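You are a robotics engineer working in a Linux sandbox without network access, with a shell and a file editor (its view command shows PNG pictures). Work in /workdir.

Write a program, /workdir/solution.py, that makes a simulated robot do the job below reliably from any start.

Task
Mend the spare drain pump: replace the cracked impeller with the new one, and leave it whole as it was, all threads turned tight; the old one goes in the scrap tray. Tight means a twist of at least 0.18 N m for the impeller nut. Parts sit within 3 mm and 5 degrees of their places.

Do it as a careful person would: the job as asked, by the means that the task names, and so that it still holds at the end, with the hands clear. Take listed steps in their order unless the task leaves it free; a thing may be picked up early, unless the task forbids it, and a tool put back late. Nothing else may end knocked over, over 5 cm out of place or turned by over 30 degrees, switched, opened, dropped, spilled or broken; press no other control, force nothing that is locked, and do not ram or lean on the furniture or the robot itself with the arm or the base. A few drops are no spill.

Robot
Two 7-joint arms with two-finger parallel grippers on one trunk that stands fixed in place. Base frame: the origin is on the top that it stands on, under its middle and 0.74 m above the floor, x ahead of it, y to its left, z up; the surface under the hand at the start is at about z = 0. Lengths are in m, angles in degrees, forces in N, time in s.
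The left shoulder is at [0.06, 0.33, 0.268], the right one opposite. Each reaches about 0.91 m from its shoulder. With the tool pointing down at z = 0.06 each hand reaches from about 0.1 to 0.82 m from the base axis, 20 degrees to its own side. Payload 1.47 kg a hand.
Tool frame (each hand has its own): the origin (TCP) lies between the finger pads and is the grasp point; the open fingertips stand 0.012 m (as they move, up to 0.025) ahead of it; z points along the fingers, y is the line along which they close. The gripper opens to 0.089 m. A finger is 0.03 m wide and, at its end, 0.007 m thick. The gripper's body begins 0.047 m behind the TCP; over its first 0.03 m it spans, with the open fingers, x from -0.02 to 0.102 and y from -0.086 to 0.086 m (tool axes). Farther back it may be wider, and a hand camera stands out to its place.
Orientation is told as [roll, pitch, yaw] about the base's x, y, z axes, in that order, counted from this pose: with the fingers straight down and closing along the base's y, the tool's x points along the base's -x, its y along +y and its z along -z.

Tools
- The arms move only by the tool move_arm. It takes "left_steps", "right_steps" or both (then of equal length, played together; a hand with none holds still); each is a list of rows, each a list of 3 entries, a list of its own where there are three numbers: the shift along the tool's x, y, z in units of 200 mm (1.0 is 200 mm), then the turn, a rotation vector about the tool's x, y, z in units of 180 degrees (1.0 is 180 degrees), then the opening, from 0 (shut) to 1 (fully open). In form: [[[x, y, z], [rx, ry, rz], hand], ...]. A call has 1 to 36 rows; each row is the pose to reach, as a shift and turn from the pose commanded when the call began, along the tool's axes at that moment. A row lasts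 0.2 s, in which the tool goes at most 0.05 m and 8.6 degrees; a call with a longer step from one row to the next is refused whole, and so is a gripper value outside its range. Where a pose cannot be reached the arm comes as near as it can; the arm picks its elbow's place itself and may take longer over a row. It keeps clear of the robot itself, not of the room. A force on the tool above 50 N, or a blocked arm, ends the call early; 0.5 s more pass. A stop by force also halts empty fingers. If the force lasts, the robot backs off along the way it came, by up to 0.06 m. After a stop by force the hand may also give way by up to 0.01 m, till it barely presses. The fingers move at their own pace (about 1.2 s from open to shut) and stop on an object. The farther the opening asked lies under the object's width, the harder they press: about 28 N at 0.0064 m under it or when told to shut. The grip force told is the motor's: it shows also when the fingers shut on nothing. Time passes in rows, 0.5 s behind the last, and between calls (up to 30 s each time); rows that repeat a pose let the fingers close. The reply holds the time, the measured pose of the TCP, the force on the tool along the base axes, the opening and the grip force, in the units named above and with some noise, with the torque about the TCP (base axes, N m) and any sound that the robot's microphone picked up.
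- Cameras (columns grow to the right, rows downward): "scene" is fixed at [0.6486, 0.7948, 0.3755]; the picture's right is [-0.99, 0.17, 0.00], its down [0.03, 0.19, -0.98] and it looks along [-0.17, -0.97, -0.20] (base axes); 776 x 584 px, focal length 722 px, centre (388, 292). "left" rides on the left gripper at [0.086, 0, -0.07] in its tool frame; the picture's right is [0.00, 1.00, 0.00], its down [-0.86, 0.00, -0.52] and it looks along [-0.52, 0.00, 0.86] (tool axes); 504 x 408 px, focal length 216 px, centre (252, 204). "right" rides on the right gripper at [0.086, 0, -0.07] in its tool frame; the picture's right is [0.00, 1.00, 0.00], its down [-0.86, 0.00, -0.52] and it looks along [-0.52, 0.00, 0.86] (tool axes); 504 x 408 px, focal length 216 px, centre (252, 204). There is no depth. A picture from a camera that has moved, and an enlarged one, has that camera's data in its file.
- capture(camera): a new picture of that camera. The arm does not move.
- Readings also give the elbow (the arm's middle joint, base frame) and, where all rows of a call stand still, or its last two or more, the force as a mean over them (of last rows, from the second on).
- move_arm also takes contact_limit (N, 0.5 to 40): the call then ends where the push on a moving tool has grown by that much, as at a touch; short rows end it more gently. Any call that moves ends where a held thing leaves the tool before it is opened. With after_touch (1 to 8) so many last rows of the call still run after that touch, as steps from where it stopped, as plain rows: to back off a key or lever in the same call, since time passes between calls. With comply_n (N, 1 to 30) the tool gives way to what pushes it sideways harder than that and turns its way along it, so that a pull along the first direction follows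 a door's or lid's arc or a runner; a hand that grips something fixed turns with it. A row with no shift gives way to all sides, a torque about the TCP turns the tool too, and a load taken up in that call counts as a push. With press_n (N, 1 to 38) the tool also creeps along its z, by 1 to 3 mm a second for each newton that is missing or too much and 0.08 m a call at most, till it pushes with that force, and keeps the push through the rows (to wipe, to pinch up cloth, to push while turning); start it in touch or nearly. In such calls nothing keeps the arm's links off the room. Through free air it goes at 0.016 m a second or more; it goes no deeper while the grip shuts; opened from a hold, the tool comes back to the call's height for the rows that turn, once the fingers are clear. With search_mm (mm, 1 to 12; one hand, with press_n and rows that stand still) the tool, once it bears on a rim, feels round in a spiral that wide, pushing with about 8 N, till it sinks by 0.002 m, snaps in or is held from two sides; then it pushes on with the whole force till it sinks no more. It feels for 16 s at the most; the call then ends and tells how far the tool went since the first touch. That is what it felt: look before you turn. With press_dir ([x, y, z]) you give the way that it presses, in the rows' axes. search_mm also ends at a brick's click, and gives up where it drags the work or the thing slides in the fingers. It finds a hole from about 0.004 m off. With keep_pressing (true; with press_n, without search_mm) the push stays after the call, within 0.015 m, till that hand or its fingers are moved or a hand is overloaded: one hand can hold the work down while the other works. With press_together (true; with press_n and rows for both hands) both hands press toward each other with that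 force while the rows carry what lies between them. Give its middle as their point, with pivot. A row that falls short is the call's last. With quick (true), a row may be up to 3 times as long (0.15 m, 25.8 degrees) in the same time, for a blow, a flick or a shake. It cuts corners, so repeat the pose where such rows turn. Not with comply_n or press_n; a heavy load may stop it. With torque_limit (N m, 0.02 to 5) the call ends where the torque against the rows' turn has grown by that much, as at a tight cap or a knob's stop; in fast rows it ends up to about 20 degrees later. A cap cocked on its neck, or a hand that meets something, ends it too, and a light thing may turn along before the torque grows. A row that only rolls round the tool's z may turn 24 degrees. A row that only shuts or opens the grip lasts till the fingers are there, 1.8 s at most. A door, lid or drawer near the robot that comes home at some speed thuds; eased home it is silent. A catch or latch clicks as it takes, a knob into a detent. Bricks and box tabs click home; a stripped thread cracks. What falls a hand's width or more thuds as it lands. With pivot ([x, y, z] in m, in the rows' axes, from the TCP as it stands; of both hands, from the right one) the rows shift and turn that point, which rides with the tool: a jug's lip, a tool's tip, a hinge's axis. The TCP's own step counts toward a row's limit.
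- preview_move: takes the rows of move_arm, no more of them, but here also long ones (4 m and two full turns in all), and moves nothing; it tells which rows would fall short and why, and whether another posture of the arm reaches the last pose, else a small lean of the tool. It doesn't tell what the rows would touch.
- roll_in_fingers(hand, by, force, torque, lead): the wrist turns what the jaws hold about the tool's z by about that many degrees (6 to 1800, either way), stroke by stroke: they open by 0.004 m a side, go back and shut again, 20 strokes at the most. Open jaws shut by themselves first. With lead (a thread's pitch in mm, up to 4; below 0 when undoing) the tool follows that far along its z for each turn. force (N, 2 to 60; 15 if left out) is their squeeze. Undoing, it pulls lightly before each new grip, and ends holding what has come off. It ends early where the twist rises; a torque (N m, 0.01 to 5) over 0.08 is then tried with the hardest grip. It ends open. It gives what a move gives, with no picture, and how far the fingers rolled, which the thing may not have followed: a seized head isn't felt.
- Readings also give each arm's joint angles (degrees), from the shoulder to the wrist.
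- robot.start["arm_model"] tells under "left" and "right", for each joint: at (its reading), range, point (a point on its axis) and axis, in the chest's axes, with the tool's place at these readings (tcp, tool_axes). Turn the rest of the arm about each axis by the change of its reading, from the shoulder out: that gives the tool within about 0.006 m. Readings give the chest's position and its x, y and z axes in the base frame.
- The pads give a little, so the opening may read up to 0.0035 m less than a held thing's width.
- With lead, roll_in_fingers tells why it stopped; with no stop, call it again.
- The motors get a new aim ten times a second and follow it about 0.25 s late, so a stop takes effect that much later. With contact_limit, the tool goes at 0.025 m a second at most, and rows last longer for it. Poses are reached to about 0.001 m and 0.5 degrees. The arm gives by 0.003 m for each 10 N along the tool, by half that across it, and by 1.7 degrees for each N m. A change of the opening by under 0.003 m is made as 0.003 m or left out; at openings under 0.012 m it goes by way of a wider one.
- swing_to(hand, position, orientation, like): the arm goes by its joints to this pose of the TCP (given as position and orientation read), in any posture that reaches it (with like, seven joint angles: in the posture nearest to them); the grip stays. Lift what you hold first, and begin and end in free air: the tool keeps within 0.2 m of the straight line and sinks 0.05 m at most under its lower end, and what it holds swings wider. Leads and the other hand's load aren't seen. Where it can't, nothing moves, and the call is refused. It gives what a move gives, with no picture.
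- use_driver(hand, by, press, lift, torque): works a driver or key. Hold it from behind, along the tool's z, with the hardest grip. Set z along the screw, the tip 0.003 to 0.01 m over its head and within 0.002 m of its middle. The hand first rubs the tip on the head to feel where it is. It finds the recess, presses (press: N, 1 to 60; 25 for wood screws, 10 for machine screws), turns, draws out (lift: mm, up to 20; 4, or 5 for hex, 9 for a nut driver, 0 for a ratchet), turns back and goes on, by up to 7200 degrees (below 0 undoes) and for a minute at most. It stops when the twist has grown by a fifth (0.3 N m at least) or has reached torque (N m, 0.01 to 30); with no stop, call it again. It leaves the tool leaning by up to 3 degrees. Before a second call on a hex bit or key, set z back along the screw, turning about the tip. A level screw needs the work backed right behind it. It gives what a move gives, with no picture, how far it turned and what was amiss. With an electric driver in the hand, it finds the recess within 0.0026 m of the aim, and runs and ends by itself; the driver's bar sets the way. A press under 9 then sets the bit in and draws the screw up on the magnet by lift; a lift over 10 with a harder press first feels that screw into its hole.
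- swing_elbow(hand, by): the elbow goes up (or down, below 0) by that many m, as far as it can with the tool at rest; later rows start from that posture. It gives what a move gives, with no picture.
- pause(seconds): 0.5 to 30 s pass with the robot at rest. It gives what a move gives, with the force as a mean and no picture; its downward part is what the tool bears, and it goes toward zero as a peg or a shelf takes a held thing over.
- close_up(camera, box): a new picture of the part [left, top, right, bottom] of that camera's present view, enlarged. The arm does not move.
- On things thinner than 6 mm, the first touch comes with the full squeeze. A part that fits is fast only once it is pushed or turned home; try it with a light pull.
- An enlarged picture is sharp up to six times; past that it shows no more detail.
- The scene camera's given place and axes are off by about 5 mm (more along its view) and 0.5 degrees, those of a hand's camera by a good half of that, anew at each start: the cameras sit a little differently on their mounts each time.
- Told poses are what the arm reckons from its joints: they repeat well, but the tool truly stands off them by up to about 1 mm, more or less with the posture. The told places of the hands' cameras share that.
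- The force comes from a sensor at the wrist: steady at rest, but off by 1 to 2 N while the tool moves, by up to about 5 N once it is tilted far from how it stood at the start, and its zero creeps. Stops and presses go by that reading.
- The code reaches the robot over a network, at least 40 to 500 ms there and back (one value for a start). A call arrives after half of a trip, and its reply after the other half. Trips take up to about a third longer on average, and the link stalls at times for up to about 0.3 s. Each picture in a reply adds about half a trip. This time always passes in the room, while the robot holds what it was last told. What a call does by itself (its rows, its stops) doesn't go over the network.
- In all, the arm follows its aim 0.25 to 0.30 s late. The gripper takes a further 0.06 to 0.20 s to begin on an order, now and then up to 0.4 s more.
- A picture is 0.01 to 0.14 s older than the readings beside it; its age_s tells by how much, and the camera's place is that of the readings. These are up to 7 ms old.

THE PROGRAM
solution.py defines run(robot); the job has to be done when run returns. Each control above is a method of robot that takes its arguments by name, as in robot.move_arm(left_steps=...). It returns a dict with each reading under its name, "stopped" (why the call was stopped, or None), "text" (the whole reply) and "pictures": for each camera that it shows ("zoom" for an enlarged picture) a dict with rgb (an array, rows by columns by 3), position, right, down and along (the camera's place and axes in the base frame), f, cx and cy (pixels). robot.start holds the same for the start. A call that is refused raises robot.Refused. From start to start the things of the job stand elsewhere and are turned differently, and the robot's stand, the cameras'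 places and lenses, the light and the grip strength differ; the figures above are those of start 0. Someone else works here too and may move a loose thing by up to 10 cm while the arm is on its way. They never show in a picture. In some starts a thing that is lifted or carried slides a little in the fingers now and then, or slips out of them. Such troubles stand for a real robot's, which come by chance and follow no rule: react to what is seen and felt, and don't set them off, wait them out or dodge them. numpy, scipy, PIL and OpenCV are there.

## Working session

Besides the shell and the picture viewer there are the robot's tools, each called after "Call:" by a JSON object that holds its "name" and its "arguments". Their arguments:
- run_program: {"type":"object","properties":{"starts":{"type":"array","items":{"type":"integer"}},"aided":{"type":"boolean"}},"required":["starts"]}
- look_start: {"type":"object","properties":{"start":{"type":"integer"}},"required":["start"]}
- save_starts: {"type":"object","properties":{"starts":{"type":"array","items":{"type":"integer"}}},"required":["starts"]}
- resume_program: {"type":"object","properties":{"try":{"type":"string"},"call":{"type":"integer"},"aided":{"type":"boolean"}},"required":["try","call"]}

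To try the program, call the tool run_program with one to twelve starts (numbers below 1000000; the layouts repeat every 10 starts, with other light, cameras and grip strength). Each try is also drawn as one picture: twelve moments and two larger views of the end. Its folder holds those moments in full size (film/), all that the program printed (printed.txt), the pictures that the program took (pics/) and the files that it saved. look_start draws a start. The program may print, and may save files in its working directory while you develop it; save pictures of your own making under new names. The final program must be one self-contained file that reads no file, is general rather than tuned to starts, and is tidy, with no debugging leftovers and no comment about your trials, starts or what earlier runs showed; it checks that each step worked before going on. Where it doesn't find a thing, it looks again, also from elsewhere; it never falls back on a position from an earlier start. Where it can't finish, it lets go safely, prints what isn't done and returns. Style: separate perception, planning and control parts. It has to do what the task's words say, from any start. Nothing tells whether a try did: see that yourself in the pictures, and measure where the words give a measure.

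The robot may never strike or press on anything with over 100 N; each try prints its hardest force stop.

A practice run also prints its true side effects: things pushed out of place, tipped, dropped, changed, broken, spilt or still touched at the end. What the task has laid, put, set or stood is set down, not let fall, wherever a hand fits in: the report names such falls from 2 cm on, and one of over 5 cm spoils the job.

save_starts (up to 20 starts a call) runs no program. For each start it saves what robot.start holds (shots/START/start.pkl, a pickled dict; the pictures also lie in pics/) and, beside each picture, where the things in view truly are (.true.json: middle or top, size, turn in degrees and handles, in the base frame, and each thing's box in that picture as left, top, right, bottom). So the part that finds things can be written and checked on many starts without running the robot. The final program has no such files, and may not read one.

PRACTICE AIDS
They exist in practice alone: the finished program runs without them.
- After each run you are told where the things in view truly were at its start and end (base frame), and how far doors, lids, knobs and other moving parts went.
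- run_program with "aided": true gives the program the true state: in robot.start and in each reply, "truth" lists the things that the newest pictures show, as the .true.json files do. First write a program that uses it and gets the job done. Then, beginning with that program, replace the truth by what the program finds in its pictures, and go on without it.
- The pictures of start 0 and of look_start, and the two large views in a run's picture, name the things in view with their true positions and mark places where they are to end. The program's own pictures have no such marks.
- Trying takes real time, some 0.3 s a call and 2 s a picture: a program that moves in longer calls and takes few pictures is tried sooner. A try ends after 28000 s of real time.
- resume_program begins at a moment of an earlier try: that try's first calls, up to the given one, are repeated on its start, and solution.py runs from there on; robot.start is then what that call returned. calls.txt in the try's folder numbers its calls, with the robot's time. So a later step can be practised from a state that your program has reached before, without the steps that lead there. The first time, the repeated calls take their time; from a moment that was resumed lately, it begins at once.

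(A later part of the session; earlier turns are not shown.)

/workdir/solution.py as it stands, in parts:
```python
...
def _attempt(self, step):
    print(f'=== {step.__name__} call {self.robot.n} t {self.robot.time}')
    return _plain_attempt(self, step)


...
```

Call:
{"name": "run_program", "arguments": {"starts": [160,161,171,174,180,181,184,187,190,191,197,198], "aided": true}}

```text
start 160: the program ran to its end; ended at 1677 s after 642 calls; force stops 0; side effects: pm nut on the floor; picture: runs/062_start160/film.png
truly, at the start (base frame, m): new impeller middle [0.531, 0.046, 0.012], turned -113.0 degrees; inlet plate middle [0.424, -0.13, 0.155], turned 90.0 degrees; pump strainer middle [0.42, -0.13, 0.168], turned 90.0 degrees; scrap tray inside top [0.374, 0.104, 0.004], turned 99.0 degrees; drain pump leaflet middle [0.177, 0.009, 0.133], turned 90.0 degrees; scrap tray middle [0.374, 0.104, 0.014], turned 99.0 degrees
truly, at the end (base frame, m): new impeller middle [0.42, -0.13, 0.137], turned -91.0 degrees; inlet plate middle [0.573, -0.302, 0.013], turned 64.0 degrees; pump strainer middle [0.42, -0.345, 0.024], turned 58.0 degrees; cracked impeller middle [0.373, 0.103, 0.016], turned 115.0 degrees; scrap tray inside top [0.374, 0.104, 0.004], turned 99.0 degrees; drain pump leaflet middle [0.177, 0.009, 0.133], turned 90.0 degrees; small green t-shirt middle [0.374, 0.634, 0.002], its own corners (two of the hem, then the upper outer ends) [[0.624, 0.497, 0.002], [0.584, 0.828, 0.002], [0.229, 0.871, 0.003], [0.291, 0.37, 0.003]], the middle of its top edge [0.173, 0.609, 0.002], 100% lying open
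sight_strainer 15 !! plan {'impeller nut': (2, 0.21048880372416084)}
fit_nut 150 Trouble: the fingers missed the impeller nut.
fit_nut 163 !! drop impeller nut d 0.18 z 0.11
fit_nut 167 Trouble: the impeller nut slipped from the fingers.
fit_nut 219 Trouble: the impeller nut is nowhere to be seen.
withdraw 642 Not done: tighten the nut; put back the inlet plate; put back the strainer.

start 161: the program ran to its end; ended at 564 s after 297 calls; force stops 0; side effects: none; picture: runs/062_start161/film.png
truly, at the start (base frame, m): new impeller middle [0.05, -0.121, 0.012], turned -70.0 degrees; pump strainer middle [0.13, 0.08, 0.168], turned -90.0 degrees; scrap tray inside top [0.23, -0.119, 0.004], turned -82.0 degrees; drain pump leaflet middle [0.452, -0.12, 0.133], turned -97.0 degrees; scrap tray middle [0.23, -0.119, 0.014], turned -82.0 degrees
truly, at the end (base frame, m): new impeller middle [0.13, 0.08, 0.137], turned -89.0 degrees; inlet plate middle [0.127, 0.08, 0.155], turned -89.0 degrees; impeller nut middle [0.13, 0.08, 0.157], turned 160.0 degrees; pump strainer middle [0.13, 0.08, 0.168], turned -92.0 degrees; cracked impeller middle [0.23, -0.118, 0.016], turned -55.0 degrees; scrap tray inside top [0.23, -0.119, 0.004], turned -82.0 degrees; scrap tray middle [0.23, -0.119, 0.014], turned -82.0 degrees
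sight_strainer 15 !! plan {'impeller nut': (2, 0.17986638052371778)}
fit_nut 173 Trouble: the fingers missed the impeller nut.
fit_nut 186 !! drop impeller nut d 0.17 z 0.22
fit_nut 190 Trouble: the impeller nut slipped from the fingers.
withdraw 297 The pump is mended.

start 171: the program ran to its end; ended at 426 s after 210 calls; force stops 0; side effects: none; picture: runs/062_start171/film.png
truly, at the start (base frame, m): new impeller middle [0.05, -0.121, 0.012], turned -70.0 degrees; pump strainer middle [0.13, 0.08, 0.168], turned -90.0 degrees; scrap tray inside top [0.23, -0.119, 0.004], turned -82.0 degrees; drain pump leaflet middle [0.452, -0.12, 0.133], turned -97.0 degrees; scrap tray middle [0.23, -0.119, 0.014], turned -82.0 degrees
truly, at the end (base frame, m): 
sight_strainer 15 !! plan {'impeller nut': (2, 0.13099958343088008)}
fit_nut 176 !! drop impeller nut d 0.13 z 0.22
fit_nut 180 Trouble: the impeller nut slipped from the fingers.
fit_nut 185 Trouble: 'functools.partial' object has no attribute '__name__'.
withdraw 210 Not done: tighten the nut; put back the inlet plate; put back the strainer.

start 174: the program ran to its end; ended at 731 s after 376 calls; force stops 1, the hardest at 50 N; side effects: none; picture: runs/062_start174/film.png
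truly, at the start (base frame, m): new impeller middle [0.003, -0.203, 0.012], turned 77.0 degrees; inlet plate middle [0.126, 0.03, 0.155], turned -90.0 degrees; pump strainer middle [0.13, 0.03, 0.168], turned -90.0 degrees; scrap tray inside top [0.205, -0.215, 0.004], turned -105.0 degrees; drain pump leaflet middle [0.433, -0.209, 0.133], turned -85.0 degrees
truly, at the end (base frame, m): inlet plate middle [0.126, 0.03, 0.155], turned -90.0 degrees; impeller nut middle [0.13, 0.03, 0.157], turned 92.0 degrees; pump strainer middle [0.13, 0.03, 0.168], turned -91.0 degrees; cracked impeller middle [0.205, -0.214, 0.016], turned -86.0 degrees; scrap tray inside top [0.205, -0.215, 0.004], turned -105.0 degrees
sight_strainer 15 !! plan {'impeller nut': (2, 0.14041282490574086)}
fit_nut 181 !! drop impeller nut d 0.14 z 0.22
fit_nut 185 Trouble: the impeller nut slipped from the fingers.
withdraw 376 The pump is mended.

start 180: the program ran to its end; ended at 485 s after 241 calls; force stops 0; side effects: none; picture: runs/062_start180/film.png
truly, at the start (base frame, m): new impeller middle [0.531, 0.046, 0.012], turned -113.0 degrees; inlet plate middle [0.424, -0.13, 0.155], turned 90.0 degrees; pump strainer middle [0.42, -0.13, 0.168], turned 90.0 degrees; scrap tray inside top [0.374, 0.104, 0.004], turned 99.0 degrees; drain pump leaflet middle [0.177, 0.009, 0.133], turned 90.0 degrees
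truly, at the end (base frame, m): new impeller middle [0.42, -0.13, 0.137], turned -90.0 degrees; inlet plate middle [0.422, -0.131, 0.155], turned 90.0 degrees; pump strainer middle [0.42, -0.13, 0.168], turned 93.0 degrees; cracked impeller middle [0.374, 0.104, 0.016], turned 114.0 degrees; scrap tray inside top [0.374, 0.104, 0.004], turned 99.0 degrees; drain pump leaflet middle [0.177, 0.009, 0.133], turned 90.0 degrees
sight_strainer 15 !! plan {'impeller nut': (1, 0.21706493367248014)}
nut_off 98 !! drop impeller nut d 0.17 z 0.23
nut_off 102 Trouble: the impeller nut slipped from the fingers.
withdraw 241 The pump is mended.

start 181: the program ran to its end; ended at 448 s after 245 calls; force stops 0; side effects: none; picture: runs/062_start181/film.png
truly, at the start (base frame, m): new impeller middle [0.05, -0.121, 0.012], turned -70.0 degrees; pump strainer middle [0.13, 0.08, 0.168], turned -90.0 degrees; scrap tray inside top [0.23, -0.119, 0.004], turned -82.0 degrees; drain pump leaflet middle [0.452, -0.12, 0.133], turned -97.0 degrees
truly, at the end (base frame, m): new impeller middle [0.13, 0.08, 0.137], turned -89.0 degrees; impeller nut middle [0.13, 0.08, 0.157], turned 49.0 degrees; pump strainer middle [0.13, 0.08, 0.168], turned -89.0 degrees; cracked impeller middle [0.226, -0.119, 0.016], turned -55.0 degrees; scrap tray inside top [0.23, -0.119, 0.004], turned -82.0 degrees; scrap tray middle [0.23, -0.119, 0.014], turned -82.0 degrees
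sight_strainer 15 !! plan {'impeller nut': (1, 0.1442357614254471)}
nut_off 104 !! drop impeller nut d 0.15 z 0.23
nut_off 108 Trouble: the impeller nut slipped from the fingers.
withdraw 245 The pump is mended.

start 184: the program ran to its end; ended at 473 s after 212 calls; force stops 0; side effects: none; picture: runs/062_start184/film.png
truly, at the start (base frame, m): new impeller middle [0.003, -0.203, 0.012], turned 77.0 degrees; inlet plate middle [0.126, 0.03, 0.155], turned -90.0 degrees; pump strainer middle [0.13, 0.03, 0.168], turned -90.0 degrees; scrap tray inside top [0.205, -0.215, 0.004], turned -105.0 degrees; drain pump leaflet middle [0.433, -0.209, 0.133], turned -85.0 degrees
truly, at the end (base frame, m): new impeller middle [0.13, 0.03, 0.137], turned -88.0 degrees; inlet plate middle [0.392, 0.281, 0.013], turned 19.0 degrees; impeller nut middle [0.29, 0.091, 0.044], turned 3.0 degrees; pump strainer middle [0.331, 0.119, 0.024], turned -51.0 degrees; cracked impeller middle [0.205, -0.212, 0.016], turned -87.0 degrees; scrap tray inside top [0.205, -0.215, 0.004], turned -105.0 degrees
sight_strainer 15 !! plan {'impeller nut': (2, 0.200255007593167)}
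fit_nut 160 !! drop impeller nut d 0.22 z 0.22
fit_nut 164 Trouble: the impeller nut slipped from the fingers.
fit_nut 187 Trouble: 'functools.partial' object has no attribute '__name__'.
withdraw 212 Not done: tighten the nut; put back the inlet plate; put back the strainer.

start 187: the program ran to its end; ended at 499 s after 252 calls; force stops 0; side effects: none; picture: runs/062_start187/film.png
truly, at the start (base frame, m): new impeller middle [0.071, -0.195, 0.012], turned -12.0 degrees; inlet plate middle [0.126, 0.08, 0.155], turned -90.0 degrees; pump strainer middle [0.13, 0.08, 0.168], turned -90.0 degrees; scrap tray inside top [0.205, -0.183, 0.004], turned -87.0 degrees; drain pump leaflet middle [0.438, -0.146, 0.133], turned -80.0 degrees
truly, at the end (base frame, m): new impeller middle [0.13, 0.081, 0.137], turned -90.0 degrees; inlet plate middle [0.125, 0.08, 0.155], turned -89.0 degrees; impeller nut middle [0.13, 0.08, 0.157], turned -27.0 degrees; pump strainer middle [0.13, 0.08, 0.168], turned -87.0 degrees; cracked impeller middle [0.204, -0.184, 0.016], turned -58.0 degrees
sight_strainer 15 !! plan {'impeller nut': (2, 0.16973469018139253)}
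fit_impeller 138 Trouble: the fingers missed the new impeller.
fit_nut 169 !! drop impeller nut d 0.17 z 0.22
fit_nut 173 Trouble: the impeller nut slipped from the fingers.
withdraw 252 The pump is mended.

start 190: the program ran to its end; ended at 552 s after 267 calls; force stops 0; side effects: none; picture: runs/062_start190/film.png
truly, at the start (base frame, m): new impeller middle [0.531, 0.046, 0.012], turned -113.0 degrees; inlet plate middle [0.424, -0.13, 0.155], turned 90.0 degrees; pump strainer middle [0.42, -0.13, 0.168], turned 90.0 degrees; scrap tray inside top [0.374, 0.104, 0.004], turned 99.0 degrees; drain pump leaflet middle [0.177, 0.009, 0.133], turned 90.0 degrees; scrap tray middle [0.374, 0.104, 0.014], turned 99.0 degrees
truly, at the end (base frame, m): new impeller middle [0.42, -0.13, 0.137], turned -90.0 degrees; inlet plate middle [0.424, -0.131, 0.155], turned 90.0 degrees; pump strainer middle [0.42, -0.13, 0.168], turned 92.0 degrees; cracked impeller middle [0.374, 0.103, 0.016], turned 115.0 degrees; scrap tray inside top [0.374, 0.104, 0.004], turned 99.0 degrees; drain pump leaflet middle [0.177, 0.009, 0.133], turned 90.0 degrees; small green t-shirt middle [0.374, 0.634, 0.002], its own corners (two of the hem, then the upper outer ends) [[0.624, 0.497, 0.002], [0.583, 0.828, 0.002], [0.229, 0.871, 0.003], [0.291, 0.37, 0.003]], the middle of its top edge [0.173, 0.61, 0.002], 100% lying open
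sight_strainer 15 !! plan {'impeller nut': (2, 0.12008079957152976)}
fit_nut 151 !! drop impeller nut d 0.12 z 0.22
fit_nut 155 Trouble: the impeller nut slipped from the fingers.
withdraw 267 The pump is mended.

start 191: the program ran to its end; ended at 471 s after 257 calls; force stops 0; side effects: none; picture: runs/062_start191/film.png
truly, at the start (base frame, m): new impeller middle [0.05, -0.121, 0.012], turned -70.0 degrees; pump strainer middle [0.13, 0.08, 0.168], turned -90.0 degrees; scrap tray inside top [0.23, -0.119, 0.004], turned -82.0 degrees; drain pump leaflet middle [0.452, -0.12, 0.133], turned -97.0 degrees; scrap tray middle [0.23, -0.119, 0.014], turned -82.0 degrees
truly, at the end (base frame, m): new impeller middle [0.13, 0.08, 0.137], turned -89.0 degrees; inlet plate middle [0.125, 0.08, 0.155], turned -89.0 degrees; impeller nut middle [0.13, 0.08, 0.157], turned 35.0 degrees; pump strainer middle [0.13, 0.08, 0.168], turned -88.0 degrees; cracked impeller middle [0.23, -0.119, 0.016], turned -54.0 degrees; scrap tray inside top [0.23, -0.119, 0.004], turned -82.0 degrees
sight_strainer 15 !! plan {'impeller nut': (2, 0.1868980867854531)}
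fit_nut 174 !! drop impeller nut d 0.17 z 0.11
fit_nut 178 Trouble: the impeller nut slipped from the fingers.
withdraw 257 The pump is mended.

start 197: the program ran to its end; ended at 504 s after 261 calls; force stops 0; side effects: none; picture: runs/062_start197/film.png
truly, at the start (base frame, m): new impeller middle [0.071, -0.195, 0.012], turned -12.0 degrees; pump strainer middle [0.13, 0.08, 0.168], turned -90.0 degrees; scrap tray inside top [0.205, -0.183, 0.004], turned -87.0 degrees; drain pump leaflet middle [0.438, -0.146, 0.133], turned -80.0 degrees; scrap tray middle [0.205, -0.183, 0.014], turned -87.0 degrees
truly, at the end (base frame, m): inlet plate middle [0.125, 0.08, 0.155], turned -89.0 degrees; impeller nut middle [0.13, 0.08, 0.157], turned 34.0 degrees; pump strainer middle [0.13, 0.08, 0.168], turned -72.0 degrees; cracked impeller middle [0.204, -0.183, 0.016], turned -60.0 degrees; scrap tray inside top [0.205, -0.183, 0.004], turned -87.0 degrees
sight_strainer 15 !! plan {'impeller nut': (2, 0.12587532663740447)}
fit_nut 160 !! drop impeller nut d 0.11 z 0.22
fit_nut 164 Trouble: the impeller nut slipped from the fingers.
fit_strainer 236 Trouble: the strainer slipped from the fingers.
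withdraw 261 The pump is mended.

start 198: the program ran to its end; ended at 692 s after 321 calls; force stops 0; side effects: none; picture: runs/062_start198/film.png
truly, at the start (base frame, m): new impeller middle [0.08, -0.2, 0.012], turned -50.0 degrees; pump strainer middle [0.13, 0.03, 0.168], turned -90.0 degrees; scrap tray inside top [0.257, -0.187, 0.004], turned -121.0 degrees; drain pump leaflet middle [0.476, -0.176, 0.133], turned -93.0 degrees; scrap tray middle [0.257, -0.187, 0.014], turned -121.0 degrees
truly, at the end (base frame, m): new impeller middle [0.13, 0.03, 0.137], turned 90.0 degrees; inlet plate middle [0.125, 0.029, 0.155], turned -90.0 degrees; impeller nut middle [0.13, 0.03, 0.157], turned 30.0 degrees; pump strainer middle [0.13, 0.03, 0.168], turned -93.0 degrees; cracked impeller middle [0.256, -0.187, 0.016], turned -81.0 degrees; scrap tray inside top [0.257, -0.187, 0.004], turned -121.0 degrees
sight_strainer 15 !! plan {'impeller nut': (1, 0.18012845133388958)}
nut_off 103 !! drop impeller nut d 0.19 z 0.23
nut_off 107 Trouble: the impeller nut slipped from the fingers.
withdraw 321 The pump is mended.
```

```bash
cd /workdir && sed -i "s/{step.__name__}/{getattr(step, \"__name__\", \"move_away\")}/" dev_log.py && grep -n '__name__' dev_log.py; for s in 160 171 184; do echo "#### $s"; awk '/^!! drop/{f=1} f{print; n++} n>22{exit}' runs/062_start$s/log.txt | cut -c1-220; done
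```

```text
50:    print(f'=== {getattr(step, "__name__", "move_away")} call {self.robot.n} t {self.robot.time}')
#### 160
!! drop impeller nut d 0.18 z 0.11
166 299.2 r travel<_drop_travel<bring 7 p 0.5688 -0.0621 0.2182 o -0.4 0.0 -138.4 F 0.4 0.0 -0.2 Tz 0.0 w 0.0559 g 0.1 q 45 22 -21 91 9 68 -19 ez 0.52 |  heard: thud, thud
167 301.1 r check_grip<travel<_drop_travel 2 p 0.5691 -0.0624 0.2584 o 0.1 -0.1 -139.0 F 0.2 0.0 0.1 Tz 0.0 w 0.0889 g 0.0 q 45 21 -21 86 8 74 -18 ez 0.52 | 
Trouble: the impeller nut slipped from the fingers.
      suspects impeller nut [ 0.4563 -0.0657  0.149   0.    ] [ 0.144 -0.556  0.003  0.   ] [0.26  0.004 0.003 0.   ] true ([1.019, 0.477, -0.732], 180)
      measure impeller nut [  0.4621  -0.0798   0.1604 364.5127   8.5678   9.7126] 0.38 true None
      measure impeller nut [  0.1416  -0.5616   0.     364.5158] 0.0 true None
      measure impeller nut [  0.2544  -0.0123   0.04   364.5176   6.9883   7.3605] 0.29 true None
173 317.8 r travel<_drop_travel<search 3 p 0.5686 -0.0616 0.3003 o -0.1 0.0 -152.1 F 0.3 -0.1 -0.1 Tz -0.01 w 0.0889 g 0.1 q 45 21 -22 80 8 81 -5 ez 0.52 | 
      suspects impeller nut [ 0.4603 -0.1697  0.155   0.    ] [ 0.116 -0.6    0.003  0.   ] [ 0.344 -0.04   0.003  0.   ] true None
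      measure nut on its side [  0.4662  -0.154    0.1562 310.8942   0.       0.    ] 0.46 true None
      measure impeller nut [  0.1249  -0.5986   0.     364.516 ] 0.0 true None
      measure impeller nut [  0.3499  -0.053    0.012  364.5199] 0.0 true None
179 336.0 r travel<_drop_travel<search 8 p 0.5693 -0.062 0.3004 o 0.0 -0.2 -32.0 F 0.3 -0.1 0.1 Tz -0.01 w 0.0889 g 0.1 q 34 20 -8 80 2 81 -122 ez 0.53 | 
      suspects impeller nut [ 0.4243 -0.1697  0.155   0.    ] [ 0.3843 -0.1217  0.149   0.    ] [ 0.588 -0.512  0.003  0.   ] true ([1.019, 0.477, -0.732], 180)
      measure impeller nut [  0.4122  -0.1602   0.1808 364.5156   0.0093   0.0139] 0.28 err [-606.8 -637.2  920.3] 81.5 tilt 180
      measure upturned nut [  0.3997  -0.1279   0.1547 364.5153  -0.6547   0.2484] 0.24 err [-619.3 -604.8  894.2] 81.5 tilt 180
      measure impeller nut [  0.606   -0.4967   0.     364.5145] 0.0 err [-413.  -973.7  739.5] 81.5 tilt 180
185 355.5 r travel<_drop_travel<search 14 p 0.5683 -0.0622 0.2999 o 0.1 -0.1 87.6 F 0.3 0.0 -0.1 Tz 0.0 w 0.0889 g 0.0 q 58 24 -40 79 15 82 111 ez 0.52 | 
      suspects impeller nut [0.364 0.404 0.003 0.   ] [0.304 0.56  0.003 0.   ] [0.292 0.576 0.003 0.   ] true None
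      measure nut on its side [  0.4548  -0.0898   0.1552 241.6797   0.       0.    ] 0.42 true None
189 366.1 r travel<_drop_travel<search 20 p 0.4206 -0.13 0.3801 o 0.1 0.1 -151.0 F 0.2 -0.1 0.0 Tz -0.01 w 0.0889 g 0.0 q 65 -14 -30 105 -7 88 6 ez 0.56 | 
      suspects impeller nut [ 0.3963 -0.0817  0.155   0.    ] [ 0.584 -0.512  0.003  0.   ] true None
#### 171
!! drop impeller nut d 0.13 z 0.22
179 369.6 l travel<_drop_travel<bring 13 p 0.2031 0.0717 0.219 o -0.1 -0.1 -174.9 F 0.3 0.6 -1.2 Tz 0.01 w 0.0566 g 0.0 q 28 -40 29 149 19 69 48 ez 0.52 |  heard: thud
180 371.6 l check_grip<travel<_drop_travel 2 p 0.2033 0.0714 0.2593 o 0.0 0.0 -174.8 F 0.6 0.3 -1.1 Tz 0.01 w 0.0889 g 0.0 q 27 -41 27 143 18 76 48 ez 0.52 | 
Trouble: the impeller nut slipped from the fingers.
      suspects impeller nut [0.276 0.148 0.003 0.   ] [0.0937 0.0519 0.149  0.    ] [0.172 0.188 0.003 0.   ] true None
      measure upturned nut [  0.275    0.1481   0.     260.0899] 0.78 true None
184 381.1 l regain_posture<travel<_drop_travel 11 p 0.4393 0.3296 0.2997 o -0.1 -0.3 -113.4 F 0.4 0.4 -1.1 Tz 0.02 w 0.0889 g 0.1 q -5 -19 5 124 2 75 65 ez 0.56 | 
185 384.4 l swing<unwind<regain_posture 0 p 0.4402 0.3304 0.4201 o 0.0 -0.1 179.8 F 0.3 0.4 -1.3 Tz 0.02 w 0.0889 g 0.0 q 0 -16 0 102 0 94 0 ez 0.56 | 
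Trouble: 'functools.partial' object has no attribute '__name__'.
187 387.7 l regain_posture<travel<_drop_travel 7 p 0.4403 0.33 0.3004 o 0.0 -0.2 179.8 F 0.2 0.6 -1.0 Tz 0.02 w 0.0889 g 0.1 q 0 -19 0 124 0 75 0 ez 0.56 | 
188 389.3 l swing<unwind<regain_posture 0 p 0.4398 0.3301 0.42 o 0.0 0.0 179.8 F 0.1 0.6 -1.0 Tz 0.02 w 0.0889 g 0.0 q 0 -16 0 102 0 94 0 ez 0.56 | 
Trouble: 'functools.partial' object has no attribute '__name__'.
190 392.6 l regain_posture<travel<_drop_travel 7 p 0.4402 0.3297 0.2999 o 0.0 -0.2 179.8 F 0.4 0.3 -1.3 Tz 0.02 w 0.0889 g 0.1 q 0 -19 0 124 0 75 0 ez 0.56 | 
191 394.2 l swing<unwind<regain_posture 0 p 0.4405 0.3301 0.42 o 0.0 0.0 179.8 F 0.2 0.5 -0.9 Tz 0.0 w 0.0889 g 0.0 q 0 -16 0 102 0 94 0 ez 0.56 | 
Trouble: 'functools.partial' object has no attribute '__name__'.
193 397.6 l regain_posture<travel<_drop_travel 7 p 0.4399 0.3297 0.3002 o 0.0 -0.2 179.8 F 0.3 0.9 -0.5 Tz 0.01 w 0.0889 g 0.0 q 0 -19 0 124 0 75 0 ez 0.56 | 
194 399.3 l swing<unwind<regain_posture 0 p 0.4399 0.3303 0.42 o 0.0 0.0 179.8 F 0.2 0.4 -1.1 Tz 0.02 w 0.0889 g 0.0 q 0 -16 0 102 0 94 0 ez 0.56 | 
Trouble: 'functools.partial' object has no attribute '__name__'.
196 402.6 l regain_posture<travel<_drop_travel 7 p 0.4397 0.3299 0.3002 o 0.0 -0.2 179.8 F 0.3 0.7 -0.4 Tz 0.02 w 0.0889 g 0.1 q 0 -19 0 124 0 75 0 ez 0.56 | 
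197 404.3 l swing<unwind<regain_posture 0 p 0.4399 0.3303 0.4202 o 0.0 0.0 179.8 F 0.6 0.7 -0.5 Tz 0.01 w 0.0889 g 0.2 q 0 -16 0 102 0 94 0 ez 0.56 | 
Trouble: 'functools.partial' object has no attribute '__name__'.
199 407.6 l regain_posture<travel<_drop_travel 7 p 0.4408 0.3296 0.2996 o 0.0 -0.2 179.8 F -0.1 0.4 -1.0 Tz 0.01 w 0.0889 g 0.1 q 0 -19 0 124 0 75 0 ez 0.56 | 
200 409.2 l swing<unwind<regain_posture 0 p 0.4404 0.3302 0.4205 o 0.0 0.0 179.8 F 0.2 0.5 -0.9 Tz 0.01 w 0.0889 g 0.1 q 0 -16 0 102 0 94 0 ez 0.56 | 
#### 184
!! drop impeller nut d 0.22 z 0.22
163 357.3 l travel<_drop_travel<bring 14 p 0.1643 0.0389 0.2195 o -0.2 0.1 -143.8 F 0.1 0.2 0.4 Tz 0.01 w 0.0562 g 0.1 q 43 -34 24 147 14 66 94 ez 0.54 |  heard: thud
164 359.2 l check_grip<travel<_drop_travel 2 p 0.1657 0.0394 0.2603 o 0.0 0.0 -143.8 F 0.2 0.1 0.5 Tz 0.01 w 0.0889 g 0.1 q 43 -36 22 141 13 73 93 ez 0.53 | 
Trouble: the impeller nut slipped from the fingers.
      suspects impeller nut [ 0.104 -0.56   0.003  0.   ] [ 0.248 -0.456  0.003  0.   ] [ 0.18  -0.512  0.003  0.   ] true ([0.29, 0.091, 0.044], 90)
      measure nut on its side [  0.2959   0.0934   0.0168 274.943    0.       0.    ] 0.49 err [  5.9   2.4 -14.2] 1.9 tilt 90
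      measure impeller nut [  0.1576  -0.0151   0.139  294.7502] 0.33 err [-132.4 -106.1  102.5] 21.8 tilt 90
169 378.9 l travel<_drop_travel<search 17 p 0.1649 0.0395 0.2995 o 0.0 0.0 109.8 F -0.1 0.2 0.0 Tz 0.0 w 0.0889 g 0.1 q 67 -34 2 135 1 78 -1 ez 0.54 | 
      suspects impeller nut [0.296 0.108 0.003 0.   ] [-0.1    0.524  0.003  0.   ] [0.1858 0.0107 0.155  0.    ] true ([0.29, 0.091, 0.044], 90)
      measure nut on its side [  0.2988   0.1058   0.     272.614 ] 0.58 err [  8.8  14.8 -31. ] -0.4 tilt 90
      measure impeller nut [ -0.1196   0.5136   0.     294.7569] 0.0 err [-409.6  422.6  -36.5] 21.8 tilt 90
      measure upturned nut [  0.1857   0.025    0.1807 294.7562   0.0619  -0.4092] 0.27 err [-104.3  -66.   144.2] 21.8 tilt 90
175 398.1 l travel<_drop_travel<search 8 p 0.1647 0.0394 0.3 o -0.1 0.0 -130.0 F -0.1 0.3 0.2 Tz 0.01 w 0.0889 g 0.1 q 40 -37 23 135 14 80 106 ez 0.53 | 
176 399.5 l raise_elbow<travel<_drop_travel 0 p 0.1651 0.0394 0.3002 o -0.1 0.0 -130.2 F 0.1 0.1 -0.1 Tz 0.01 w 0.0889 g 0.1 q 50 -35 16 135 9 79 110 ez 0.54 |  left hand out of reach, approached as far as the arm can: r
      suspects impeller nut [ 0.248 -0.456  0.003  0.   ] [ 0.2   -0.492  0.003  0.   ] [ 0.196 -0.556  0.003  0.   ] true ([0.29, 0.091, 0.044], 90)
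      measure impeller nut [  0.1457   0.0102   0.1877 294.7597  14.214   -0.0562] 0.33 err [-144.3  -82.6  151. ] 21.8 tilt 90
      measure impeller nut [  0.2912   0.0949   0.0194 294.7582   0.7061  -1.2374] 0.42 err [  1.    3.8 -17.1] 21.8 tilt 90
181 416.9 l travel<_drop_travel<search 14 p 0.1647 0.0396 0.3005 o 0.0 0.0 -10.4 F 0.0 0.0 0.2 Tz 0.01 w 0.0889 g 0.0 q 107 -39 -27 135 -17 81 -103 ez 0.53 | 
182 418.6 l raise_elbow<travel<_drop_travel 0 p 0.1647 0.0395 0.3003 o 0.1 0.0 -10.3 F 0.0 0.2 0.3 Tz -0.01 w 0.0889 g 0.1 q 74 -34 -3 135 -2 78 -118 ez 0.54 |  left hand out of reach, approached as far as the arm can: r
      suspects impeller nut [ 0.308 -0.536  0.003  0.   ] [ 0.232 -0.46   0.003  0.   ] [ 0.296 -0.52   0.003  0.   ] true ([0.29, 0.091, 0.044], 90)
      measure nut on its side [  0.1486  -0.0009   0.1678 275.9676   0.       0.    ] 0.32 err [-141.4  -91.9  136.8] 3.0 tilt 90
186 429.4 l regain_posture<travel<_drop_travel 12 p 0.4411 0.3299 0.2994 o 0.2 0.4 60.2 F 0.3 0.0 0.7 Tz 0.0 w 0.0889 g 0.0 q 42 -24 -35 124 -14 77 -107 ez 0.55 | 
187 432.6 l swing<unwind<regain_posture 0 p 0.44 0.3302 0.4197 o 0.1 -0.1 -179.7 F 0.0 -0.1 0.3 Tz -0.01 w 0.0889 g 0.0 q 1 -16 -1 102 0 94 0 ez 0.56 | 
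```

```bash
cd /workdir && awk '/^!! drop/{f=1} /run_down_nut/{if(f)exit} f{print}' runs/062_start174/log.txt | cut -c1-235 | sed 's/ | *$//' | head -170
```

```text
!! drop impeller nut d 0.14 z 0.22
184 304.7 l travel<_drop_travel<bring 15 p 0.1304 0.0295 0.2184 o 0.2 -0.1 -136.5 F 0.1 0.2 0.2 Tz -0.02 w 0.0565 g 0.3 q 44 -37 29 147 18 67 104 ez 0.53 |  heard: thud
185 306.3 l check_grip<travel<_drop_travel 2 p 0.1311 0.0289 0.259 o 0.2 -0.2 -136.4 F 0.1 0.1 0.2 Tz -0.02 w 0.0889 g 0.1 q 44 -38 26 141 16 74 104 ez 0.53
Trouble: the impeller nut slipped from the fingers.
      suspects impeller nut [ 0.144 -0.552  0.003  0.   ] [ 0.248 -0.452  0.003  0.   ] [ 0.18  -0.508  0.003  0.   ] true ([0.248, 0.158, 0.013], 90)
      measure nut on its side [  0.1852   0.0232   0.1678 157.3186   0.       0.    ] 0.43 true None
189 316.9 l travel<_drop_travel<search 17 p 0.13 0.0292 0.2995 o -0.3 -0.2 102.8 F -0.1 0.2 0.2 Tz -0.02 w 0.0889 g 0.2 q 71 -34 5 135 2 78 -3 ez 0.54
      suspects impeller nut [0.252 0.16  0.003 0.   ] [0.1825 0.0057 0.155  0.    ] [0.1865 0.0217 0.149  0.    ] true ([0.248, 0.158, 0.013], 90)
      measure nut on its side [  0.2495   0.1601   0.     282.3257] 0.8 err [1.5 2.1 0. ] 179.3 tilt 90
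193 324.2 l travel<_drop_travel<approach 17 p 0.2573 0.1577 0.0928 o -0.1 -12.4 162.2 F 0.5 -0.1 0.4 Tz -0.03 w 0.0889 g 0.0 q 48 -19 -10 158 1 52 20 ez 0.56
      measure nut on its side [  0.2478   0.1601   0.     283.0947] 0.61 err [-0.2  2.1  0. ] -179.9 tilt 90
195 332.8 l grip<pick<take 3 p 0.2485 0.1601 0.0576 o 0.1 -12.0 162.3 F 0.3 0.1 0.6 Tz -0.02 w 0.0482 g 0.0 q 49 -14 -10 162 3 43 19 ez 0.56
196 334.6 l grip<pick<take 6 contact=5 p 0.2438 0.1607 0.0336 o 0.1 -12.0 162.3 F 0.4 0.0 0.6 Tz -0.01 w 0.0482 g 0.0 q 50 -9 -10 164 5 37 18 ez 0.57
197 336.4 l grip<pick<take 1 p 0.2439 0.1607 0.0337 o 0.1 -12.0 162.3 F 0.3 0.0 0.8 Tz -0.01 w 0.0151 g 28.2 q 50 -9 -10 164 5 37 18 ez 0.57
198 337.9 l lift<pick<take 4 p 0.2439 0.1619 0.0497 o 0.1 -12.0 162.3 F 0.3 0.1 -0.1 Tz -0.02 w 0.0151 g 27.8 q 49 -13 -10 163 3 41 19 ez 0.56
199 338.6 l lift<pick<take 1 p 0.2487 0.1597 0.0738 o -0.1 -11.9 162.4 F 0.2 0.2 0.0 Tz -0.02 w 0.0151 g 27.9 q 50 -17 -12 162 1 47 21 ez 0.56
201 343.3 l travel<_drop_travel<set_down 7 p 0.4886 0.1311 0.0924 o -0.4 -12.1 155.2 F 0.2 0.3 0.2 Tz -0.02 w 0.0151 g 27.8 q 41 20 -17 114 6 59 -4 ez 0.53
202 344.3 l set_down<set_aside<take 1 p 0.4758 0.1373 0.0519 o 0.0 -11.9 155.2 F 0.2 0.1 0.0 Tz -0.02 w 0.0151 g 28.3 q 42 22 -18 119 9 52 -6 ez 0.52
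203 346.4 l lower<set_down<set_aside 8 contact=4 p 0.4765 0.1366 0.0331 o 0.0 -11.9 155.2 F 0.0 0.2 1.1 Tz -0.02 w 0.0151 g 28.0 q 42 25 -18 119 10 50 -7 ez 0.51 | stopped in row 7 (left hand): the force on the tool changed by as much 
204 348.2 l release<set_down<set_aside 3 p 0.487 0.1318 0.0917 o -0.1 -11.9 155.2 F 0.1 0.0 0.4 Tz -0.03 w 0.0475 g 0.0 q 42 20 -18 114 7 59 -5 ez 0.53
206 352.9 l travel<_drop_travel<approach 13 p 0.4777 0.1612 0.0911 o 0.1 20.2 95.9 F -0.1 0.3 -0.2 Tz -0.01 w 0.0889 g 0.1 q 27 6 -10 137 36 34 -98 ez 0.55
      measure nut on its side [  0.4813   0.1353   0.     242.7391] 0.67 err [0.3 0.3 0. ] 177.7 tilt 90
209 360.6 l travel<_drop_travel<approach 23 p 0.488 0.149 0.0924 o 0.1 -11.9 -117.2 F 0.1 0.1 0.1 Tz -0.02 w 0.0889 g 0.2 q 40 13 -22 126 23 46 64 ez 0.54
      measure nut on its side [  0.4815   0.1362   0.     244.129 ] 0.73 err [0.5 1.2 0. ] 179.1 tilt 90
211 364.9 l grip<pick<take 3 p 0.4851 0.1427 0.0572 o -0.1 -12.0 -117.4 F 0.1 0.3 0.3 Tz -0.01 w 0.0479 g 0.1 q 40 17 -20 127 27 42 62 ez 0.53
212 366.7 l grip<pick<take 6 contact=5 p 0.4823 0.1392 0.0331 o -0.1 -12.0 -117.4 F 0.2 0.3 0.1 Tz -0.03 w 0.0479 g 0.1 q 39 20 -18 127 30 39 60 ez 0.53
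213 368.3 l grip<pick<take 1 p 0.4826 0.1387 0.0342 o -0.1 -12.0 -117.3 F 0.4 0.1 0.4 Tz -0.01 w 0.0252 g 28.0 q 39 20 -18 127 30 39 60 ez 0.53
214 369.7 l lift<pick<take 4 p 0.4827 0.1386 0.0509 o -0.1 -12.0 -117.3 F 0.3 0.2 -0.4 Tz -0.03 w 0.0252 g 28.5 q 40 18 -19 127 28 41 62 ez 0.53
215 370.5 l lift<pick<take 1 p 0.4843 0.1432 0.0735 o -0.1 -11.9 -117.4 F 0.2 0.4 -0.5 Tz -0.02 w 0.0252 g 28.1 q 40 15 -20 127 25 44 63 ez 0.54
217 381.4 l travel<_drop_travel<set_down 31 p 0.5144 0.159 0.0826 o -0.2 29.9 35.4 F -0.2 0.6 0.0 Tz 0.02 w 0.0252 g 28.0 q 8 29 3 103 21 70 -144 ez 0.5
218 382.4 l set_down<set_aside<take 2 p 0.4901 0.1418 0.0483 o -0.1 29.9 34.9 F 0.6 0.5 0.0 Tz -0.01 w 0.0252 g 27.5 q 10 29 4 109 22 64 -145 ez 0.5
219 384.2 l lower<set_down<set_aside 7 contact=4 p 0.4902 0.1417 0.0309 o -0.1 29.9 34.9 F 0.5 0.5 0.6 Tz -0.03 w 0.0252 g 28.2 q 10 32 5 109 23 62 -146 ez 0.49 | stopped in row 6 (left hand): the force on the tool changed by as much a
220 385.8 l release<set_down<set_aside 3 p 0.5143 0.1594 0.0827 o -0.1 29.9 34.9 F 0.6 0.2 0.3 Tz -0.05 w 0.0482 g 0.1 q 8 29 4 103 20 71 -144 ez 0.5
222 393.3 l travel<_drop_travel<approach 28 p 0.4581 0.1196 0.0908 o 0.1 19.9 -144.7 F -0.2 0.3 0.5 Tz -0.04 w 0.0886 g 0.0 q 50 6 -17 137 -32 33 95 ez 0.55
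      measure impeller nut [ 0.4927  0.1442  0.     35.0953] 0.92 err [ 0.7 -0.8 -0.5] 100.1 tilt 0
225 400.2 l travel<_drop_travel<approach 12 p 0.4926 0.1446 0.0879 o 0.2 0.0 157.0 F 0.2 0.1 0.4 Tz -0.02 w 0.0886 g 0.1 q 37 12 -14 127 5 41 -3 ez 0.54
      measure impeller nut [ 0.492   0.1437  0.     35.0944] 0.95 err [-0.  -1.3 -0.5] 100.1 tilt 0
227 405.6 l grip<pick<take 3 p 0.492 0.1437 0.0525 o -0.1 -0.2 156.5 F 0.2 0.2 0.5 Tz -0.03 w 0.0482 g 0.1 q 36 17 -13 128 6 36 -4 ez 0.53
228 407.4 l grip<pick<take 6 contact=5 p 0.4921 0.1432 0.0277 o 0.1 0.0 156.8 F -0.1 0.2 0.5 Tz -0.02 w 0.0482 g 0.0 q 35 20 -12 128 8 32 -6 ez 0.53
229 408.9 l grip<pick<take 1 p 0.4922 0.1433 0.0277 o 0.1 0.0 156.8 F -0.2 -0.1 0.5 Tz -0.02 w 0.0252 g 28.2 q 35 20 -12 128 8 32 -6 ez 0.53
230 410.3 l lift<pick<take 4 p 0.4917 0.1443 0.044 o 0.1 0.0 156.8 F 0.0 0.2 0.0 Tz -0.03 w 0.0252 g 28.2 q 35 18 -12 128 7 34 -5 ez 0.53
231 411.1 l lift<pick<take 1 p 0.4922 0.1435 0.0685 o 0.0 0.0 156.7 F -0.2 0.3 0.3 Tz -0.04 w 0.0187 g 0.9 q 36 15 -12 128 5 38 -4 ez 0.54
232 414.0 l check_grip<lift<pick 2 p 0.492 0.1438 0.1072 o 0.1 0.0 156.8 F 0.1 0.1 0.6 Tz -0.02 w 0.0889 g 0.1 q 36 10 -13 126 3 44 -2 ez 0.55
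Trouble: the impeller nut slipped from the fingers.
      suspects impeller nut [0.504 0.128 0.003 0.   ] [0.256 0.404 0.003 0.   ] [ 0.224 -0.028  0.003  0.   ] true ([0.498, 0.128, 0.013], 90)
      measure nut on its side [  0.5057   0.1232   0.013  105.6641   0.       0.    ] 0.51 err [ 7.7 -4.8 13. ] 174.7 tilt 90
      measure impeller nut [ 0.2552  0.399   0.     35.0932] 0.0 err [-242.8  271.    -5.5] 104.1 tilt 90
      measure impeller nut [ 0.2329 -0.0345  0.012  35.0941] 0.0 err [-265.1 -162.5    6.5] 104.1 tilt 90
238 432.1 l travel<_drop_travel<search 7 p 0.4917 0.1439 0.2993 o 0.0 0.0 156.8 F 0.1 0.2 0.3 Tz -0.03 w 0.0889 g 0.1 q 35 -2 -12 107 0 75 0 ez 0.56
      suspects impeller nut [0.088 0.124 0.003 0.   ] [0.732 0.38  0.003 0.   ] [0.5   0.128 0.003 0.   ] true ([0.498, 0.128, 0.013], 90)
      measure nut on its side [ 0.0665  0.1324  0.     85.805 ] 0.5 err [-431.5    4.4   -0. ] 154.8 tilt 90
      measure upturned nut [ 0.7327  0.3617  0.0279 35.0938 -0.4484  0.4273] 0.22 err [234.7 233.8  22.4] 104.1 tilt 90
      measure nut on its side [  0.5021   0.1266   0.     107.7153] 0.49 err [ 4.1 -1.4  0. ] 176.7 tilt 90
244 448.4 l travel<_drop_travel<search 8 p 0.4912 0.1434 0.3 o 0.3 0.1 -83.2 F 0.2 -0.2 0.4 Tz -0.01 w 0.0889 g 0.0 q 32 -2 -8 107 0 74 120 ez 0.56
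      suspects impeller nut [0.496 0.128 0.003 0.   ] [ 0.264 -0.452  0.003  0.   ] [ 0.732 -0.448  0.003  0.   ] true ([0.498, 0.128, 0.013], 90)
      measure nut on its side [  0.4985   0.126    0.     110.7443] 0.82 err [ 0.5 -2.  -0. ] 179.7 tilt 90
248 458.7 l travel<_drop_travel<approach 31 p 0.4931 0.1402 0.0933 o -0.1 11.9 110.8 F -0.1 0.4 0.2 Tz -0.02 w 0.0889 g 0.1 q 41 9 -19 134 22 32 -66 ez 0.55
      measure nut on its side [  0.4992   0.1246   0.     111.8429] 0.54 err [ 1.2 -3.4  0. ] -179.2 tilt 90
250 466.7 l grip<pick<take 3 p 0.4973 0.1317 0.0578 o 0.0 11.9 110.9 F -0.1 0.6 0.2 Tz -0.01 w 0.049 g 0.0 q 43 15 -19 132 30 28 -71 ez 0.54
251 468.6 l grip<pick<take 6 contact=5 p 0.4978 0.1262 0.034 o 0.0 11.9 110.8 F -0.3 0.5 0.1 Tz 0.0 w 0.049 g 0.0 q 41 19 -17 132 34 25 -74 ez 0.53
252 469.9 l grip<pick<take 1 p 0.4976 0.1265 0.0341 o 0.0 11.9 110.4 F -0.3 0.5 0.3 Tz -0.01 w 0.0259 g 27.7 q 41 19 -17 132 34 25 -74 ez 0.53
253 471.4 l lift<pick<take 4 p 0.4982 0.1268 0.05 o -0.1 11.8 110.4 F -0.1 0.5 -0.4 Tz -0.01 w 0.0259 g 27.8 q 42 17 -18 132 31 27 -72 ez 0.53
254 472.6 l lift<pick<take 1 p 0.496 0.1325 0.0733 o -0.1 12.3 110.9 F -0.2 0.4 -0.1 Tz -0.01 w 0.0 g 10.1 q 42 12 -20 133 27 29 -69 ez 0.54 | stopped in row 1 (left hand): the held thing left the tool; the commanded pose is now the me
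255 475.1 l check_grip<lift<pick 2 p 0.4968 0.132 0.1133 o -0.2 12.3 110.9 F -0.1 0.6 0.0 Tz -0.02 w 0.0889 g 0.1 q 43 7 -21 132 21 34 -63 ez 0.55
Trouble: the impeller nut slipped from the fingers.
      suspects impeller nut [0.536 0.104 0.003 0.   ] [0.604 0.04  0.003 0.   ] [0.232 0.12  0.003 0.   ] true ([0.538, 0.106, 0.008], 180)
      measure upturned nut [  0.5372   0.1052   0.     111.8409] 0.85 err [-0.8 -0.8 -0.5] 133.8 tilt 180
259 482.9 l travel<_drop_travel<approach 14 p 0.5742 0.1016 0.081 o -0.1 -28.2 174.6 F 0.8 0.3 0.6 Tz 0.0 w 0.0889 g 0.1 q 35 55 -26 62 25 96 5 ez 0.4
      measure upturned nut [  0.5367   0.1061   0.     111.8377] 0.82 err [-1.3  0.1 -0.5] 133.8 tilt 180
261 488.9 l grip<pick<take 3 p 0.5569 0.1042 0.0511 o -0.1 -28.0 174.5 F 0.6 0.2 1.1 Tz 0.0 w 0.0475 g 0.0 q 37 53 -25 71 25 89 4 ez 0.41
262 490.7 l grip<pick<take 6 contact=5 p 0.5457 0.1054 0.0299 o -0.1 -28.0 175.0 F 0.7 0.3 1.2 Tz 0.0 w 0.0475 g 0.0 q 38 52 -25 76 25 85 3 ez 0.41
263 492.1 l grip<pick<take 1 p 0.5456 0.1051 0.0299 o -0.1 -28.0 175.0 F 0.7 0.1 1.2 Tz 0.0 w 0.0252 g 27.9 q 38 52 -25 76 25 85 3 ez 0.41
264 493.8 l lift<pick<take 4 p 0.5455 0.1049 0.0451 o -0.1 -28.0 175.0 F 0.6 0.6 0.3 Tz 0.02 w 0.0252 g 28.2 q 38 51 -25 76 25 86 4 ez 0.42
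265 494.6 l lift<pick<take 1 p 0.5566 0.1043 0.0668 o 0.0 -28.1 174.7 F 0.7 0.4 0.5 Tz -0.01 w 0.0252 g 0.0 q 37 51 -25 71 24 90 4 ez 0.42
267 499.0 l travel<_drop_travel<set_down 17 p 0.5568 0.1045 0.0673 o 0.2 -28.1 174.4 F 0.5 0.4 0.8 Tz -0.01 w 0.0 g 22.2 q 37 51 -25 71 24 90 4 ez 0.42 | stopped in row 1 (left hand): the held thing left the tool; the commanded pose is
268 501.3 l check_grip<travel<_drop_travel 2 p 0.5565 0.1044 0.1073 o -0.1 -28.0 175.0 F 0.1 0.6 0.6 Tz 0.02 w 0.0889 g 0.2 q 36 48 -25 69 23 95 6 ez 0.43
Trouble: the impeller nut slipped from the fingers.
      suspects impeller nut [0.564 0.104 0.003 0.   ] [0.62  0.184 0.003 0.   ] [0.38  0.388 0.003 0.   ] true None
      measure upturned nut [  0.5471   0.1039   0.     174.7702] 0.79 true None
272 506.6 l travel<_drop_travel<approach 4 p 0.5718 0.1016 0.0875 o 0.0 -17.9 174.9 F 0.8 0.5 1.8 Tz 0.0 w 0.0889 g 0.1 q 41 43 -26 81 22 78 5 ez 0.45
      measure upturned nut [  0.547    0.1037   0.     174.7686] 0.81 true None
274 511.9 l grip<pick<take 3 p 0.5588 0.1027 0.0515 o 0.0 -18.0 175.0 F 0.4 0.5 0.9 Tz 0.01 w 0.0479 g 0.1 q 42 44 -25 86 23 73 4 ez 0.45
275 513.7 l grip<pick<take 6 contact=5 p 0.5518 0.1038 0.0282 o 0.0 -18.1 175.0 F 0.3 0.6 0.9 Tz -0.01 w 0.0479 g 0.1 q 43 45 -26 89 25 70 3 ez 0.44
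276 515.3 l grip<pick<take 1 p 0.552 0.1033 0.0286 o 0.0 -18.0 175.0 F 0.1 0.6 1.2 Tz 0.0 w 0.0252 g 27.6 q 43 45 -26 89 24 70 3 ez 0.44
277 516.9 l lift<pick<take 4 p 0.5522 0.1033 0.0452 o 0.0 -18.0 175.0 F 0.4 0.6 0.4 Tz 0.0 w 0.0252 g 27.8 q 43 43 -27 89 24 71 4 ez 0.45
278 518.5 l lift<pick<take 1 p 0.5594 0.1025 0.067 o -0.1 -18.1 175.5 F 0.4 0.3 0.4 Tz -0.01 w 0.0252 g 27.6 q 42 42 -27 86 23 75 5 ez 0.45
280 526.5 l travel<_drop_travel<set_down 18 p 0.5342 0.1722 0.0589 o 0.4 54.3 95.5 F -0.4 1.4 -1.6 Tz 0.02 w 0.0252 g 27.3 q -1 26 1 124 74 57 -143 ez 0.51
281 527.7 l set_down<set_aside<take 2 p 0.538 0.1238 0.0421 o -0.2 54.1 94.8 F -0.4 1.4 -1.7 Tz 0.01 w 0.0252 g 27.9 q 3 29 4 122 78 52 -144 ez 0.5
282 529.5 l lower<set_down<set_aside 7 contact=4 p 0.5391 0.1237 0.0265 o -0.2 54.1 94.7 F -0.3 1.6 -0.9 Tz 0.02 w 0.0252 g 28.0 q 2 32 4 121 79 52 -146 ez 0.49 | stopped in row 6 (left hand): the force on the tool changed by as much a
283 531.3 l release<set_down<set_aside 3 p 0.5341 0.1724 0.0619 o -0.2 54.1 94.8 F -0.3 1.5 -1.2 Tz 0.0 w 0.0482 g 0.0 q -1 25 1 124 73 57 -143 ez 0.51
285 535.5 l travel<_drop_travel<approach 10 p 0.5405 0.1049 0.0912 o 0.1 -0.2 95.0 F 0.1 0.5 0.6 Tz -0.01 w 0.0886 g 0.0 q 34 22 -9 113 4 46 -63 ez 0.52
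      measure nut on its side [ 0.5411  0.107   0.     94.6425] 0.78 err [ 0.1 -3.  -0. ] 179.6 tilt 90
287 539.3 l grip<pick<take 3 p 0.5414 0.1071 0.056 o 0.1 -0.1 95.0 F 0.0 0.5 0.6 Tz -0.02 w 0.0482 g 0.0 q 33 25 -8 114 5 41 -64 ez 0.51
288 541.1 l grip<pick<take 6 contact=5 p 0.541 0.1072 0.0313 o 0.1 -0.1 95.0 F 0.0 0.6 0.5 Tz -0.01 w 0.0482 g 0.0 q 32 28 -8 114 6 38 -64 ez 0.5
289 542.5 l grip<pick<take 1 p 0.5409 0.1074 0.0312 o 0.1 -0.1 95.0 F -0.1 0.6 0.5 Tz 0.0 w 0.0252 g 27.5 q 32 28 -8 114 6 38 -64 ez 0.5
290 543.9 l lift<pick<take 4 p 0.5409 0.1063 0.0476 o -0.1 0.2 94.7 F -0.1 0.3 -0.2 Tz 0.0 w 0.0252 g 28.0 q 32 26 -8 114 5 40 -64 ez 0.51
291 545.5 l lift<pick<take 1 p 0.5411 0.1074 0.0729 o 0.0 0.2 94.7 F 0.0 0.4 0.1 Tz -0.02 w 0.0252 g 27.6 q 34 23 -10 114 6 43 -65 ez 0.52
293 551.7 l travel<_drop_travel<set_down 9 p 0.5342 0.1723 0.072 o -0.2 42.2 96.1 F -0.4 1.0 -1.3 Tz 0.02 w 0.0252 g 27.9 q 0 19 6 126 63 45 -130 ez 0.53
294 552.7 l set_down<set_aside<take 2 p 0.5388 0.1318 0.0447 o -0.2 42.1 96.1 F -0.4 1.1 -1.2 Tz 0.03 w 0.0252 g 27.6 q 3 25 9 124 68 40 -131 ez 0.51
295 554.6 l lower<set_down<set_aside 7 contact=4 p 0.5383 0.133 0.0283 o -0.1 42.1 96.2 F -0.8 1.7 0.1 Tz 0.02 w 0.0252 g 27.9 q 2 27 9 123 69 39 -133 ez 0.51 | stopped in row 6 (left hand): the force on the tool changed by as much as 
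296 557.2 l release<set_down<set_aside 3 p 0.5338 0.1719 0.0719 o 0.3 41.8 96.6 F -0.4 1.3 -1.0 Tz 0.02 w 0.0482 g 0.1 q 0 19 6 126 63 45 -129 ez 0.53
298 561.4 l travel<_drop_travel<approach 8 p 0.54 0.1204 0.0905 o 0.0 0.2 96.5 F 0.1 0.4 0.4 Tz -0.01 w 0.0886 g 0.1 q 28 20 -4 115 2 45 -62 ez 0.52
      measure impeller nut [ 0.5413  0.1404  0.     96.3735] 0.9 err [-0.7 -0.6 -0.5] 167.4 tilt 0
301 568.4 l travel<_drop_travel<approach 13 p 0.5418 0.1411 0.0881 o 0.0 0.0 158.6 F 0.1 0.5 0.5 Tz 0.0 w 0.0886 g 0.1 q 34 20 -13 116 6 44 -5 ez 0.53
      measure impeller nut [ 0.5414  0.1402  0.     96.3744] 0.96 err [-0.6 -0.8 -0.5] 167.4 tilt 0
303 573.5 l grip<pick<take 3 p 0.5414 0.1396 0.0528 o 0.1 0.1 158.5 F 0.0 0.4 0.8 Tz 0.0 w 0.0482 g 0.1 q 36 24 -15 117 10 40 -6 ez 0.51
304 575.5 l grip<pick<take 6 contact=5 p 0.5408 0.1408 0.0275 o 0.1 0.1 158.5 F 0.0 0.3 0.6 Tz -0.01 w 0.0482 g 0.1 q 35 27 -14 118 11 36 -7 ez 0.51
305 576.9 l grip<pick<take 1 p 0.5409 0.1404 0.0274 o -0.2 -0.3 158.5 F 0.1 0.3 0.7 Tz -0.01 w 0.0256 g 27.6 q 35 28 -14 117 10 37 -7 ez 0.51
306 578.5 l lift<pick<take 5 p 0.5415 0.1402 0.0445 o 0.1 0.0 158.5 F -0.1 0.6 0.1 Tz -0.01 w 0.0256 g 28.1 q 35 25 -14 117 10 38 -7 ez 0.51
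307 579.3 l lift<pick<take 1 p 0.5412 0.1406 0.0678 o 0.1 0.0 158.5 F 0.0 0.1 -0.1 Tz -0.01 w 0.0256 g 27.3 q 35 22 -15 117 8 42 -6 ez 0.52
      hold [0.0003 0.     0.0272] -62.1 0.0 change [ 0.0003 -0.     -0.0008] -0.0 [np.float64(0.88)] err [-0.5 -0.6  0.1] 167.4 tilt 0
310 583.8 l travel<_drop_travel<bring 14 p 0.1313 0.0283 0.2195 o 0.0 0.0 -136.8 F 0.1 0.1 0.2 Tz 0.0 w 0.0256 g 28.0 q 53 -34 21 147 12 66 108 ez 0.54
      hold [0.0002 0.     0.0272] -62.1 0.0 change [-0.0001  0.      0.    ] 0.0 [np.float64(0.87)] err [-0.5  0.5  0.8] 167.1 tilt 0
312 584.8 l bring<start_nut<fit_nut 1 p 0.1311 0.029 0.1937 o 0.0 0.0 -136.8 F 0.3 0.4 -0.4 Tz -0.02 w 0.0256 g 28.0 q 53 -32 22 150 13 61 108 ez 0.54
313 587.1 l lower<start_nut<fit_nut 11 contact=4 p 0.1292 0.0303 0.1837 o -0.1 0.1 -136.9 F -2.4 1.5 -0.5 Tz -0.01 w 0.0252 g 28.1 q 53 -32 23 152 14 59 108 ez 0.54 | stopped in row 9 (left hand): the force on the tool passed its limit
314 594.3 l start_nut<fit_nut<_attempt 33 torque_=0.2 p 0.1304 0.0302 0.1832 o 0.2 0.1 -16.6 F -2.1 5.3 2.8 Tz 0.02 w 0.0252 g 27.8 q 99 -31 -21 152 -13 59 -109 ez 0.54
315 595.1 l is_nut_held_down<start_nut<fit_nut 1 p 0.1304 0.0303 0.1832 o 0.1 0.0 -16.6 F -2.7 -3.6 -7.7 Tz 0.02 w 0.0252 g 28.2 q 99 -32 -21 152 -13 59 -109 ez 0.54
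```

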